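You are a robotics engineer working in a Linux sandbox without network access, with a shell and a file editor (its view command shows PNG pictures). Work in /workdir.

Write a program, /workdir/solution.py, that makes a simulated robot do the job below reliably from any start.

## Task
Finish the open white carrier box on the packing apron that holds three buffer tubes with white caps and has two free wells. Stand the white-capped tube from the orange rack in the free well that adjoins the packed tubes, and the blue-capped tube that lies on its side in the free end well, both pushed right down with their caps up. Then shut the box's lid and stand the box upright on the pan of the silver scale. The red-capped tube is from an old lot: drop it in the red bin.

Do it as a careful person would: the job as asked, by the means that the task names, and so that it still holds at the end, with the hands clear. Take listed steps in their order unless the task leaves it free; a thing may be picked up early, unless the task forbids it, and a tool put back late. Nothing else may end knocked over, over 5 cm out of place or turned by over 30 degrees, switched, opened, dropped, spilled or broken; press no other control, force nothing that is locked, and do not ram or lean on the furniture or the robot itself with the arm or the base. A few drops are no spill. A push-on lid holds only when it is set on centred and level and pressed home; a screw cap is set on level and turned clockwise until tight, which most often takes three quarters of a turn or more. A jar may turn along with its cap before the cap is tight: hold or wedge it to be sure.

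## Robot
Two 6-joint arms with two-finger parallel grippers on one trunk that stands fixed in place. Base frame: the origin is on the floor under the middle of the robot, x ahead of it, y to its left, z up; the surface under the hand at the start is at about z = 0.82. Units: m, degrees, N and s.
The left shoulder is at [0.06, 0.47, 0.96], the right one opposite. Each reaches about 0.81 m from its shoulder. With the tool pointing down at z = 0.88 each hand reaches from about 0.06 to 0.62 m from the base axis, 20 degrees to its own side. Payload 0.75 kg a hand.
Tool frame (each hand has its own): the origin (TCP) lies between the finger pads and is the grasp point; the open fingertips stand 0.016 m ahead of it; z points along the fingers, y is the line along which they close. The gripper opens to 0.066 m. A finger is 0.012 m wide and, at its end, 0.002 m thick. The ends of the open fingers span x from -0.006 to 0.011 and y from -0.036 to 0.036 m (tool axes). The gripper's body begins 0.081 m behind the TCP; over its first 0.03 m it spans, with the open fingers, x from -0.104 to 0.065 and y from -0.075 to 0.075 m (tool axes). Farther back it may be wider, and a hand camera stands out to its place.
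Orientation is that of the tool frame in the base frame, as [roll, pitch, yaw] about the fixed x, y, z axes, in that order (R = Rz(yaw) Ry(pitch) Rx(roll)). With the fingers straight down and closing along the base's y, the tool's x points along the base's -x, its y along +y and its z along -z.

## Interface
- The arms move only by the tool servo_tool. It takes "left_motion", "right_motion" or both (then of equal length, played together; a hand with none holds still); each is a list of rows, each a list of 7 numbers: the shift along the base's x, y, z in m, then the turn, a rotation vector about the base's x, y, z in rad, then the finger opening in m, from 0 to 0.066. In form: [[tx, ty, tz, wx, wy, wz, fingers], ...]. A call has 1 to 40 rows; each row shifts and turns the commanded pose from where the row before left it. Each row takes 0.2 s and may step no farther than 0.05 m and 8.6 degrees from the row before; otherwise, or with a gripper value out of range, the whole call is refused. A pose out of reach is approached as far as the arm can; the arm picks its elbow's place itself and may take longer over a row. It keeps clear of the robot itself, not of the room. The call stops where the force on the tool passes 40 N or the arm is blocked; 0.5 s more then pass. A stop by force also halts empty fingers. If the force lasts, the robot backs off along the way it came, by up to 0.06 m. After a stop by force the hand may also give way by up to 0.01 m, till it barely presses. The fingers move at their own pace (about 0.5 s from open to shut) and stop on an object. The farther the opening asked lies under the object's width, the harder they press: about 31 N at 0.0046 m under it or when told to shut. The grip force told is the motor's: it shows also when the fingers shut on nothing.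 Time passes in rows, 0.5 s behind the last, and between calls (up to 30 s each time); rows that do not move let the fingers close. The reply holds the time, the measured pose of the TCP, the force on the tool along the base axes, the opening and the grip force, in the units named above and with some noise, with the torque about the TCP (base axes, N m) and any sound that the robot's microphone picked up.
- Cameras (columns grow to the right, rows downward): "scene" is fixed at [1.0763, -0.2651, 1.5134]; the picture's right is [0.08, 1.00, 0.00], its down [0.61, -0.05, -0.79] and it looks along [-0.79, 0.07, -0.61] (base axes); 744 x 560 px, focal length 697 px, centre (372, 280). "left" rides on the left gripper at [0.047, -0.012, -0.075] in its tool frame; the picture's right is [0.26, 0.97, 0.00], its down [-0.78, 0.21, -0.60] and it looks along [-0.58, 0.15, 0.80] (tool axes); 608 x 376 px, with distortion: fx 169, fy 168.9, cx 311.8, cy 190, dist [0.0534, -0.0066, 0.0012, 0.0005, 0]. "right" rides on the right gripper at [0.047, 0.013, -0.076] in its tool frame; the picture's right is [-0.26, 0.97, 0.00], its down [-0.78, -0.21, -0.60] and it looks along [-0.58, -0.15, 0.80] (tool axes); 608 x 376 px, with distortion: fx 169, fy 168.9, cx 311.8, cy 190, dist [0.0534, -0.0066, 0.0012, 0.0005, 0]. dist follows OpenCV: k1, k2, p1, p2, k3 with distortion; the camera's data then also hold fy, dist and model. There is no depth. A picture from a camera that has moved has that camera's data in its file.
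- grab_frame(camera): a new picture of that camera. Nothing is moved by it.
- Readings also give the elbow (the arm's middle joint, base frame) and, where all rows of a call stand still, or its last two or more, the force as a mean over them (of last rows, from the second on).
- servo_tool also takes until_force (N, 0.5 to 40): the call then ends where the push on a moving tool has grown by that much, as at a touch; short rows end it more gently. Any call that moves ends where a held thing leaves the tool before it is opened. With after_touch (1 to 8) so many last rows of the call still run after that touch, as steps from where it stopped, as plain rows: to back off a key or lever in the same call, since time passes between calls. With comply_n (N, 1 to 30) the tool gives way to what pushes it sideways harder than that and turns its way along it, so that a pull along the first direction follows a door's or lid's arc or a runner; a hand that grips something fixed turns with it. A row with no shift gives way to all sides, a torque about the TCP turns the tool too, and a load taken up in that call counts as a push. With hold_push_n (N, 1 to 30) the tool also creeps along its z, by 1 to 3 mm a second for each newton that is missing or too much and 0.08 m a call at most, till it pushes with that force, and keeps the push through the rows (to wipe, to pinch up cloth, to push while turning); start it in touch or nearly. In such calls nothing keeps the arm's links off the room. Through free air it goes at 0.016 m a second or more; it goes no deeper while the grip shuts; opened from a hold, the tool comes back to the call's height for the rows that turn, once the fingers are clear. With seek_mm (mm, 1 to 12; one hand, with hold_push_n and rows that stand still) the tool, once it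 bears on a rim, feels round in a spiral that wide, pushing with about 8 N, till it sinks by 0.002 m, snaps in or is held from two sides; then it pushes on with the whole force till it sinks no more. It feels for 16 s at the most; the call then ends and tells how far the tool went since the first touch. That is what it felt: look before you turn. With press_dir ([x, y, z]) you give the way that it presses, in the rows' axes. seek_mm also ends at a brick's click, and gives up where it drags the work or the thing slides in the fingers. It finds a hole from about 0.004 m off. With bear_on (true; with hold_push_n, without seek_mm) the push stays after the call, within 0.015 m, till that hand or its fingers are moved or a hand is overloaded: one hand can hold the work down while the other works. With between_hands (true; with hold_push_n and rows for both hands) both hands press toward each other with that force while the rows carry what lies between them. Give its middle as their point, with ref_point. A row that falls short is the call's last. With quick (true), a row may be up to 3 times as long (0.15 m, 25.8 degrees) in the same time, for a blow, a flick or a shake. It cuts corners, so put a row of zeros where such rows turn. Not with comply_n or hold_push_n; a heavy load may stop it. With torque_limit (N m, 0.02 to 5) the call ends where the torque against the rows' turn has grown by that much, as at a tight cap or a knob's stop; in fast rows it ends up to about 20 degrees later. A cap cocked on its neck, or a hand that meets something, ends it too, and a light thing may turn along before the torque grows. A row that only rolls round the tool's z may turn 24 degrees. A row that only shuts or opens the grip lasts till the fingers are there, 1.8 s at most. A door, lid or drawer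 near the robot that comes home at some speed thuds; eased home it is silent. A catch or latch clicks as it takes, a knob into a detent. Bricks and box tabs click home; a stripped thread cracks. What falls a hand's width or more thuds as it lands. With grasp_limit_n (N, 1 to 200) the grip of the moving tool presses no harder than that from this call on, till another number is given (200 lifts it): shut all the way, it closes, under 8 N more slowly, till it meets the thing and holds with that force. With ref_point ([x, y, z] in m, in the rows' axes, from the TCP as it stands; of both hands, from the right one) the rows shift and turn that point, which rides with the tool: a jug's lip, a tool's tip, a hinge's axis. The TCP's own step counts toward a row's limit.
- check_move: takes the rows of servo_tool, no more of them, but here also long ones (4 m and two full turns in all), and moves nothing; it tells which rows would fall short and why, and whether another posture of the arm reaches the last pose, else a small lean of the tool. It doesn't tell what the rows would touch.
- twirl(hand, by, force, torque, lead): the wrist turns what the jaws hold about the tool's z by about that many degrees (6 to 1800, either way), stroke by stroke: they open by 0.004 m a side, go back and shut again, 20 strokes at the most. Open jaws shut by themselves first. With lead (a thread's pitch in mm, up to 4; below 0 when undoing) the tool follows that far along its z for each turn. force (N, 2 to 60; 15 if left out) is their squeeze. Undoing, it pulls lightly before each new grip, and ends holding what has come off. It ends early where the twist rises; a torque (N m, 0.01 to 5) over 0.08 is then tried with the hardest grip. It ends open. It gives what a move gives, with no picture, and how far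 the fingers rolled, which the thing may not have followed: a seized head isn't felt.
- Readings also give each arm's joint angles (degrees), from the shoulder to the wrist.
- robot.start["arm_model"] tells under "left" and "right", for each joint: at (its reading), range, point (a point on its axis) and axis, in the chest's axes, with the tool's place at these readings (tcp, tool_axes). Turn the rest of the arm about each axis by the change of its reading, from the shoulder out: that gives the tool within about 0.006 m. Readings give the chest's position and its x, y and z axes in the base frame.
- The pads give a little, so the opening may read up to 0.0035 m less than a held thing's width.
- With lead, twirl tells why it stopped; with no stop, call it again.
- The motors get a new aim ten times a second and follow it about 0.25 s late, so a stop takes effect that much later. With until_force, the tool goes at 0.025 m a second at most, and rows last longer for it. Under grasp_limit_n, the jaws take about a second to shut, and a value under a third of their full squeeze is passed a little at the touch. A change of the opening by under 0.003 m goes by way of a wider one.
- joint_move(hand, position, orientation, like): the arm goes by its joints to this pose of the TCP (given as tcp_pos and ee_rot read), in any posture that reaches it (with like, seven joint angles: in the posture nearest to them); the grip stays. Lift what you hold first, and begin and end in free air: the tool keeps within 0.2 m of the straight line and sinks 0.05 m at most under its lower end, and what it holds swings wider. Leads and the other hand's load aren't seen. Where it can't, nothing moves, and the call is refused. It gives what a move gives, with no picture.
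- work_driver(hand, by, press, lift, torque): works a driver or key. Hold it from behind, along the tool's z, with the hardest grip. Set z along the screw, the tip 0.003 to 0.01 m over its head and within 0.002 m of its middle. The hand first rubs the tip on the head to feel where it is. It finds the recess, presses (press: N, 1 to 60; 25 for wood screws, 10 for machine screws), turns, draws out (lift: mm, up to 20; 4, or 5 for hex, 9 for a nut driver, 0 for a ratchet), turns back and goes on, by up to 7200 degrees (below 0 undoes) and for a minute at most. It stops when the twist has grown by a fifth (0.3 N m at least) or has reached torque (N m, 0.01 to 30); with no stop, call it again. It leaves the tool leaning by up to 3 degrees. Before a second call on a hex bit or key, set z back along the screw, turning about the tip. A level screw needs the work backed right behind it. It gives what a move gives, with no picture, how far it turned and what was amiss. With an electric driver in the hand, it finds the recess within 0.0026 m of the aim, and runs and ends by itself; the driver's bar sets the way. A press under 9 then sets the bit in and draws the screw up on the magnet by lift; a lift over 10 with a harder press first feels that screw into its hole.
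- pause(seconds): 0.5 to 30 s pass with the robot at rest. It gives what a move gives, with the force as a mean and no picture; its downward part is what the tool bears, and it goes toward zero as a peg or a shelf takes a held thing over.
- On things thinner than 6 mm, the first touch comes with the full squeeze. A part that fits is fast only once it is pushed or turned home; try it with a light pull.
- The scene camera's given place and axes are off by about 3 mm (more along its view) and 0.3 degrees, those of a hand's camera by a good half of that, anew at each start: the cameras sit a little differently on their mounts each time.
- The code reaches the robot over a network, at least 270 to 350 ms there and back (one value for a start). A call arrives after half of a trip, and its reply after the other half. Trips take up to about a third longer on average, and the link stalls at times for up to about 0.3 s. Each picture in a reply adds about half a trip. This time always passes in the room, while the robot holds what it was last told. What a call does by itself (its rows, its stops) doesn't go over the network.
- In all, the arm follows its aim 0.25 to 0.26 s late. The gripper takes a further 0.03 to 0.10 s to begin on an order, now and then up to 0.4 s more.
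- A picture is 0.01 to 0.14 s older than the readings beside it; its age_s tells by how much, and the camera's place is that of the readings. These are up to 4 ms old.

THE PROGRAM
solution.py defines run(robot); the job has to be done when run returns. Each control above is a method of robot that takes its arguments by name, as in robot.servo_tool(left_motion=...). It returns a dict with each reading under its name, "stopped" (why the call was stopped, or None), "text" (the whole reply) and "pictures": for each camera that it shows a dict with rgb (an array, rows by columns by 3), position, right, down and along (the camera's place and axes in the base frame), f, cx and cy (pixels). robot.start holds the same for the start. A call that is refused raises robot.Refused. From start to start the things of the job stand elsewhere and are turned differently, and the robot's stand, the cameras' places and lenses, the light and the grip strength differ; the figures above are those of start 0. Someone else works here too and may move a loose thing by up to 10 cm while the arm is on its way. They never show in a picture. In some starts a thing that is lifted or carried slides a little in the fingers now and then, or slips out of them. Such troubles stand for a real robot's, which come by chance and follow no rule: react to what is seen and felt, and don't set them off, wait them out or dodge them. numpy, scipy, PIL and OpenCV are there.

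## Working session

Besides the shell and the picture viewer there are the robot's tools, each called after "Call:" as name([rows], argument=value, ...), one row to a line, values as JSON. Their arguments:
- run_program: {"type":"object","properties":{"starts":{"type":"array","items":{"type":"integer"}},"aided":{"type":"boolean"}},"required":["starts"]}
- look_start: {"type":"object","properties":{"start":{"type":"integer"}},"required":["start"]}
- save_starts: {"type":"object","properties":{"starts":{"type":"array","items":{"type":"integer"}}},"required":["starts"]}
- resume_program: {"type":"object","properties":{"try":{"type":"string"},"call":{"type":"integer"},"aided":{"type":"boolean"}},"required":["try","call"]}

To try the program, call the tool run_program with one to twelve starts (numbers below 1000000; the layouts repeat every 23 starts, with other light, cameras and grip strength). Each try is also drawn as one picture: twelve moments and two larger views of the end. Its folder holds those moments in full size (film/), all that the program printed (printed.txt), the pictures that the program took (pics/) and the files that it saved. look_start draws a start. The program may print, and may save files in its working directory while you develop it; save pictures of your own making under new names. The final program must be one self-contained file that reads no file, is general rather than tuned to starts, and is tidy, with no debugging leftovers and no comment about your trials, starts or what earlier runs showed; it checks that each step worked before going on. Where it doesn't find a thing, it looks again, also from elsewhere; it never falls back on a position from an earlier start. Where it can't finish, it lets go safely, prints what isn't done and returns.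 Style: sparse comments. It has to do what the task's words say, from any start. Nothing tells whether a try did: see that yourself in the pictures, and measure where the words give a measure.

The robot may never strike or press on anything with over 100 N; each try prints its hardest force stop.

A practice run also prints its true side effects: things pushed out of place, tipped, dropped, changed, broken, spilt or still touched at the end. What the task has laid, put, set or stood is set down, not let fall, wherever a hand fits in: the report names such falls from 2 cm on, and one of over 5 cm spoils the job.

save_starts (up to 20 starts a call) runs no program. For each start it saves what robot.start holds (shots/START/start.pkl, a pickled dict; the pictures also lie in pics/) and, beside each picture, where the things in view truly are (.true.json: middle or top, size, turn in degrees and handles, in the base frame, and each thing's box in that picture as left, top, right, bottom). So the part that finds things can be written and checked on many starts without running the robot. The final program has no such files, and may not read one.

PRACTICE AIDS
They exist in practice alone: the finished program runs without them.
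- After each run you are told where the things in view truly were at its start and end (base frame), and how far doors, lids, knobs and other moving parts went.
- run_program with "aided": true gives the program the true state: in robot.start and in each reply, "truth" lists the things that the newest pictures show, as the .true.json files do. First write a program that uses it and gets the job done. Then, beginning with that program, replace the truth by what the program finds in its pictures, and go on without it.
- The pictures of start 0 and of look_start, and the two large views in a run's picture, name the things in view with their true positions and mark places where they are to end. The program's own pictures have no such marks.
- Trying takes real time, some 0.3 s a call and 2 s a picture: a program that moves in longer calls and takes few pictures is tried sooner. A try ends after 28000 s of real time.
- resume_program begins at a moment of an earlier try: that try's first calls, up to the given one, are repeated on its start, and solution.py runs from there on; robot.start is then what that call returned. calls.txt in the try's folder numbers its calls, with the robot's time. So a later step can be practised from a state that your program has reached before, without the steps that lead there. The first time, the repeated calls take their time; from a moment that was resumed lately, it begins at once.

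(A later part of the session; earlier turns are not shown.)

View /workdir/v/c177.png

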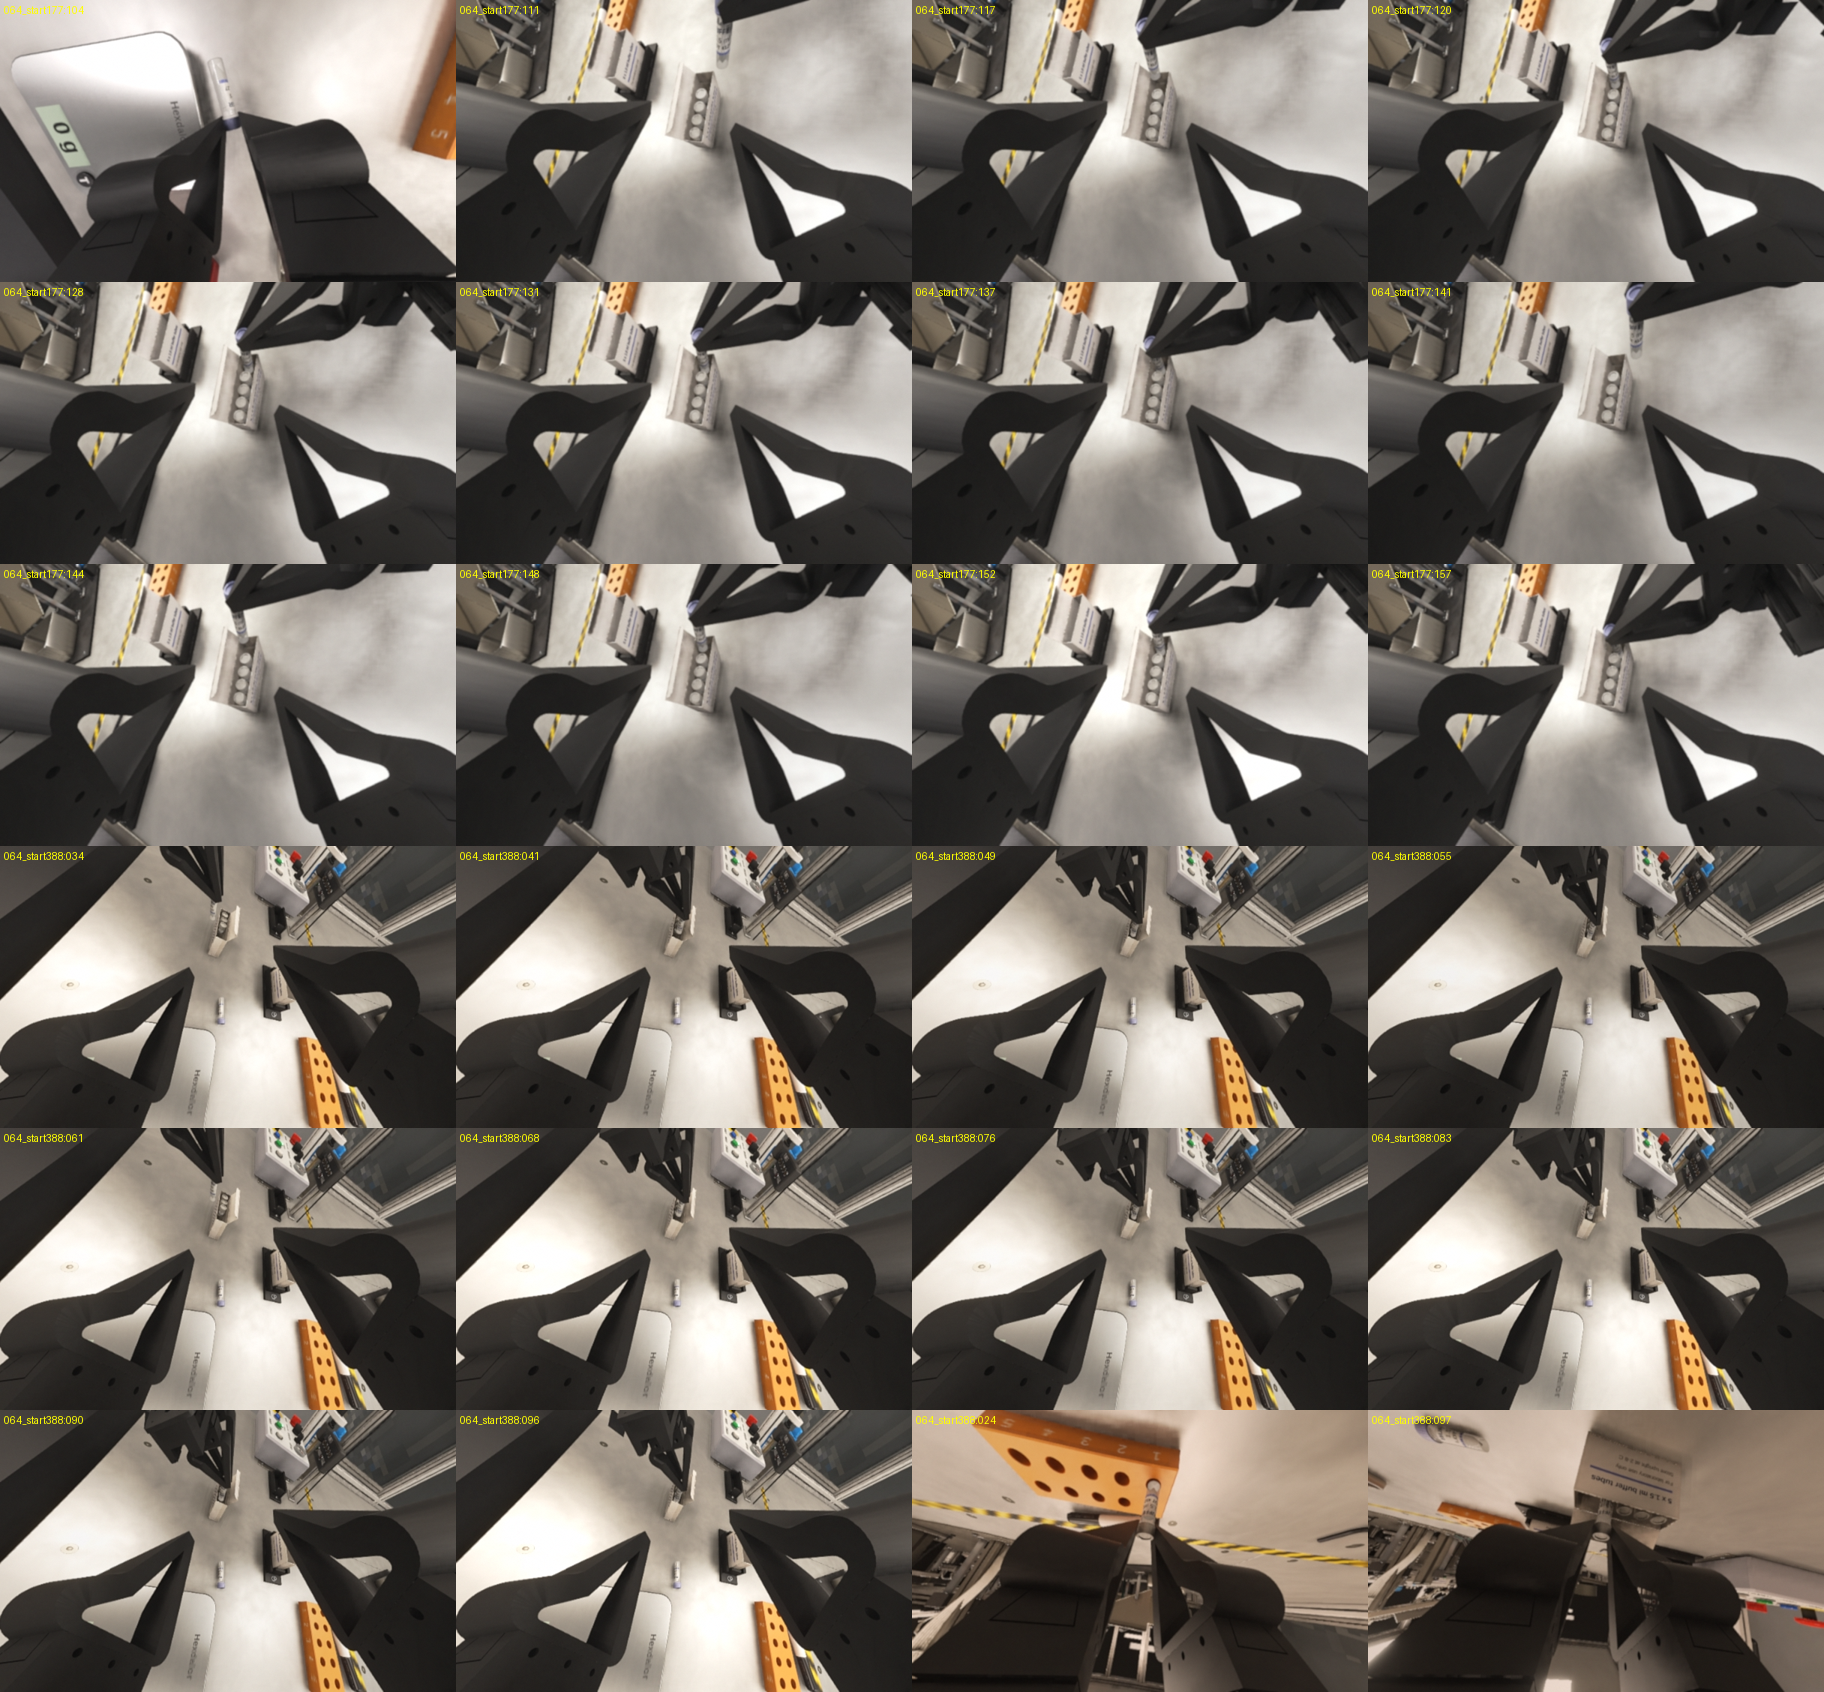

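View /workdir/v/c186.png

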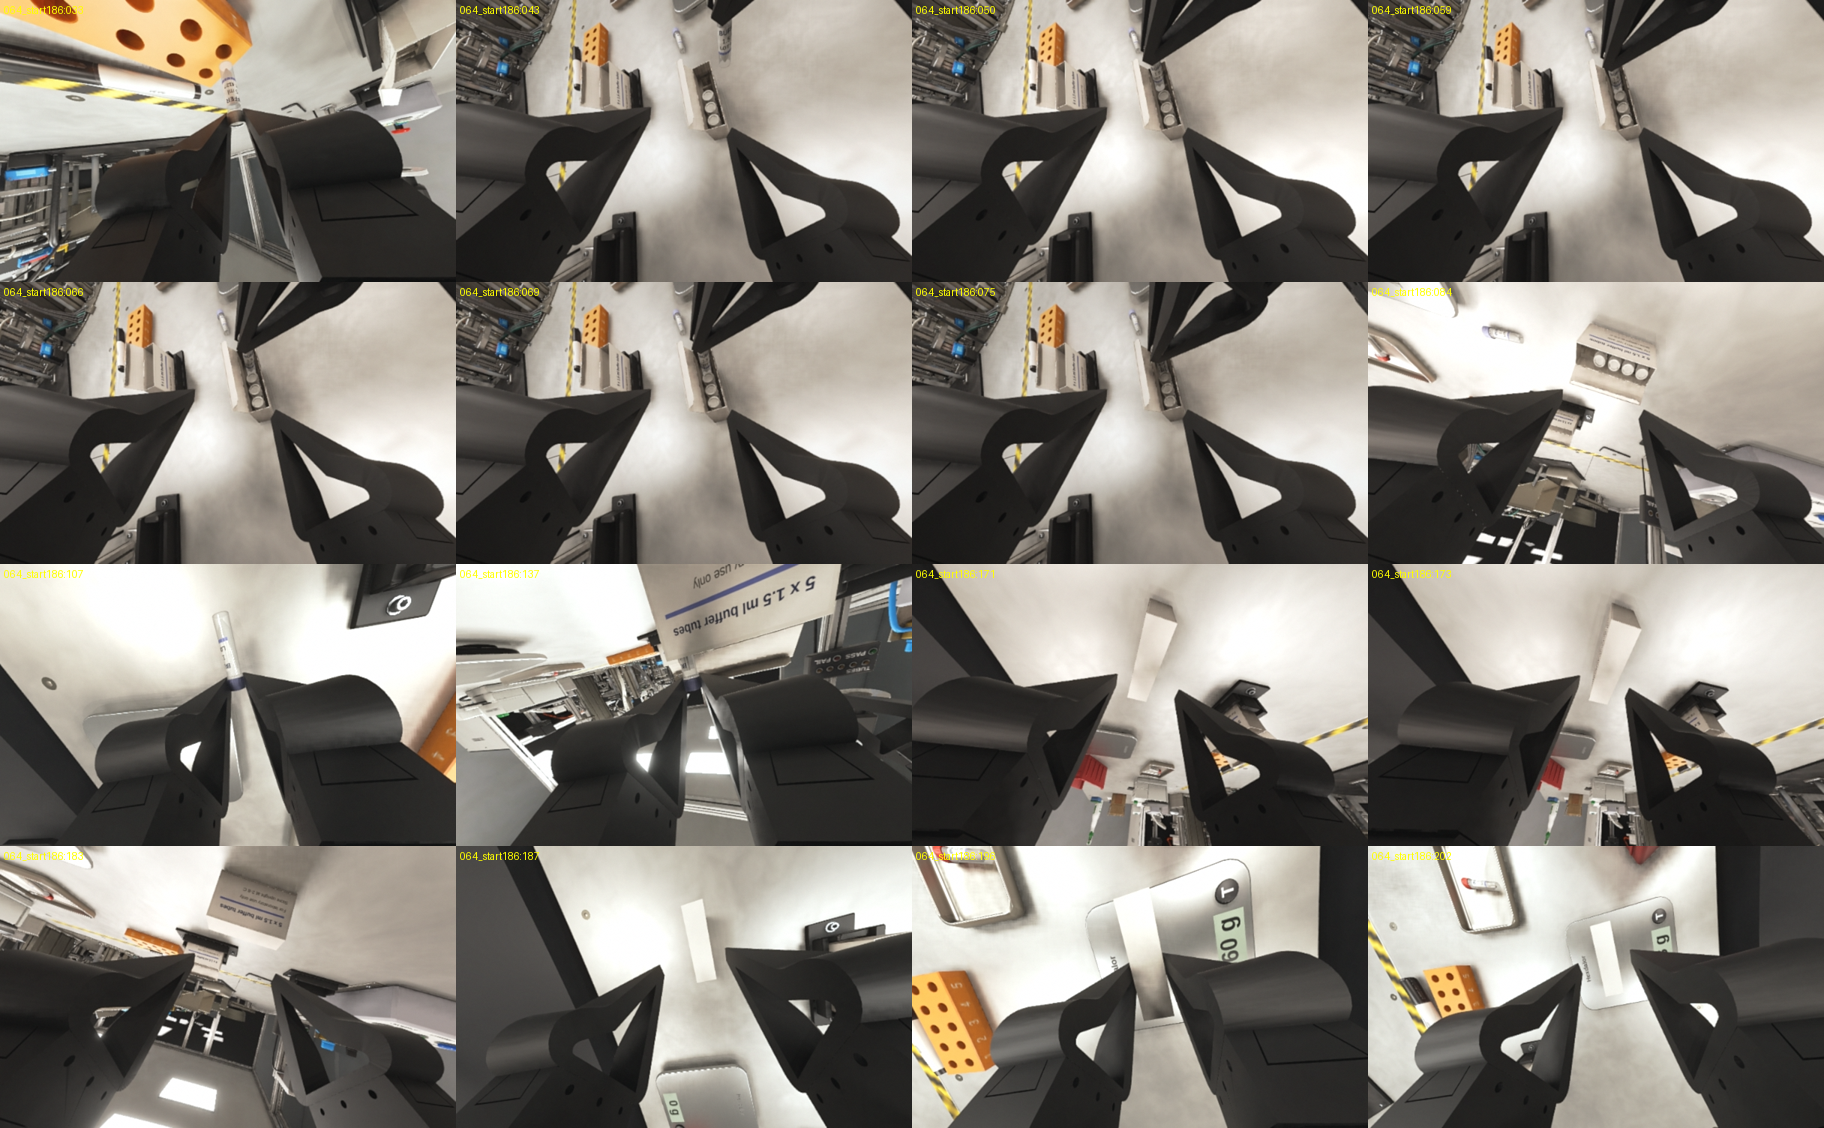

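```bash
cd /workdir; ls runs | sed 's/.*start//' | sort -n | uniq | paste -sd' '; echo; grep -n "open(\|pickle\|note(\|TRUTH\|STATE(\|RECORD\|truth\|print(" solution.py; echo; grep -n "^import\|^from" solution.py; echo; grep -c "#" solution.py; python -m pyflakes solution.py 2>&1 | head
```

```text
0 1 2 3 4 8 13 17 20 25 28 31 33 36 40 41 42 43 44 45 46 47 48 49 50 51 52 53 54 55 56 57 58 59 60 61 62 63 64 65 66 100 101 102 103 104 105 106 107 108 109 110 111 112 113 114 115 116 117 118 119 120 121 122 123 124 125 126 127 128 129 130 131 132 133 134 135 136 137 138 139 140 141 142 143 144 145 146 147 148 149 150 151 152 153 154 155 156 157 158 159 160 161 162 163 164 165 166 167 168 169 170 171 172 173 174 175 176 177 178 179 180 181 182 183 184 185 186 187 204 227 250 273 296 319 342 365 388 500 502 504 509 510 519 522 523 527 531 533 537 541 547 571 593 619

1932:            print(f"Not done ({trouble}): {', '.join(step[0] for step in steps)}.")

2:from collections import namedtuple
3:from contextlib import suppress
4:from itertools import product
6:import cv2
7:import numpy as np
8:from scipy.spatial import cKDTree
9:from scipy.spatial.transform import Rotation

34
python3.13: No module named pyflakes
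```

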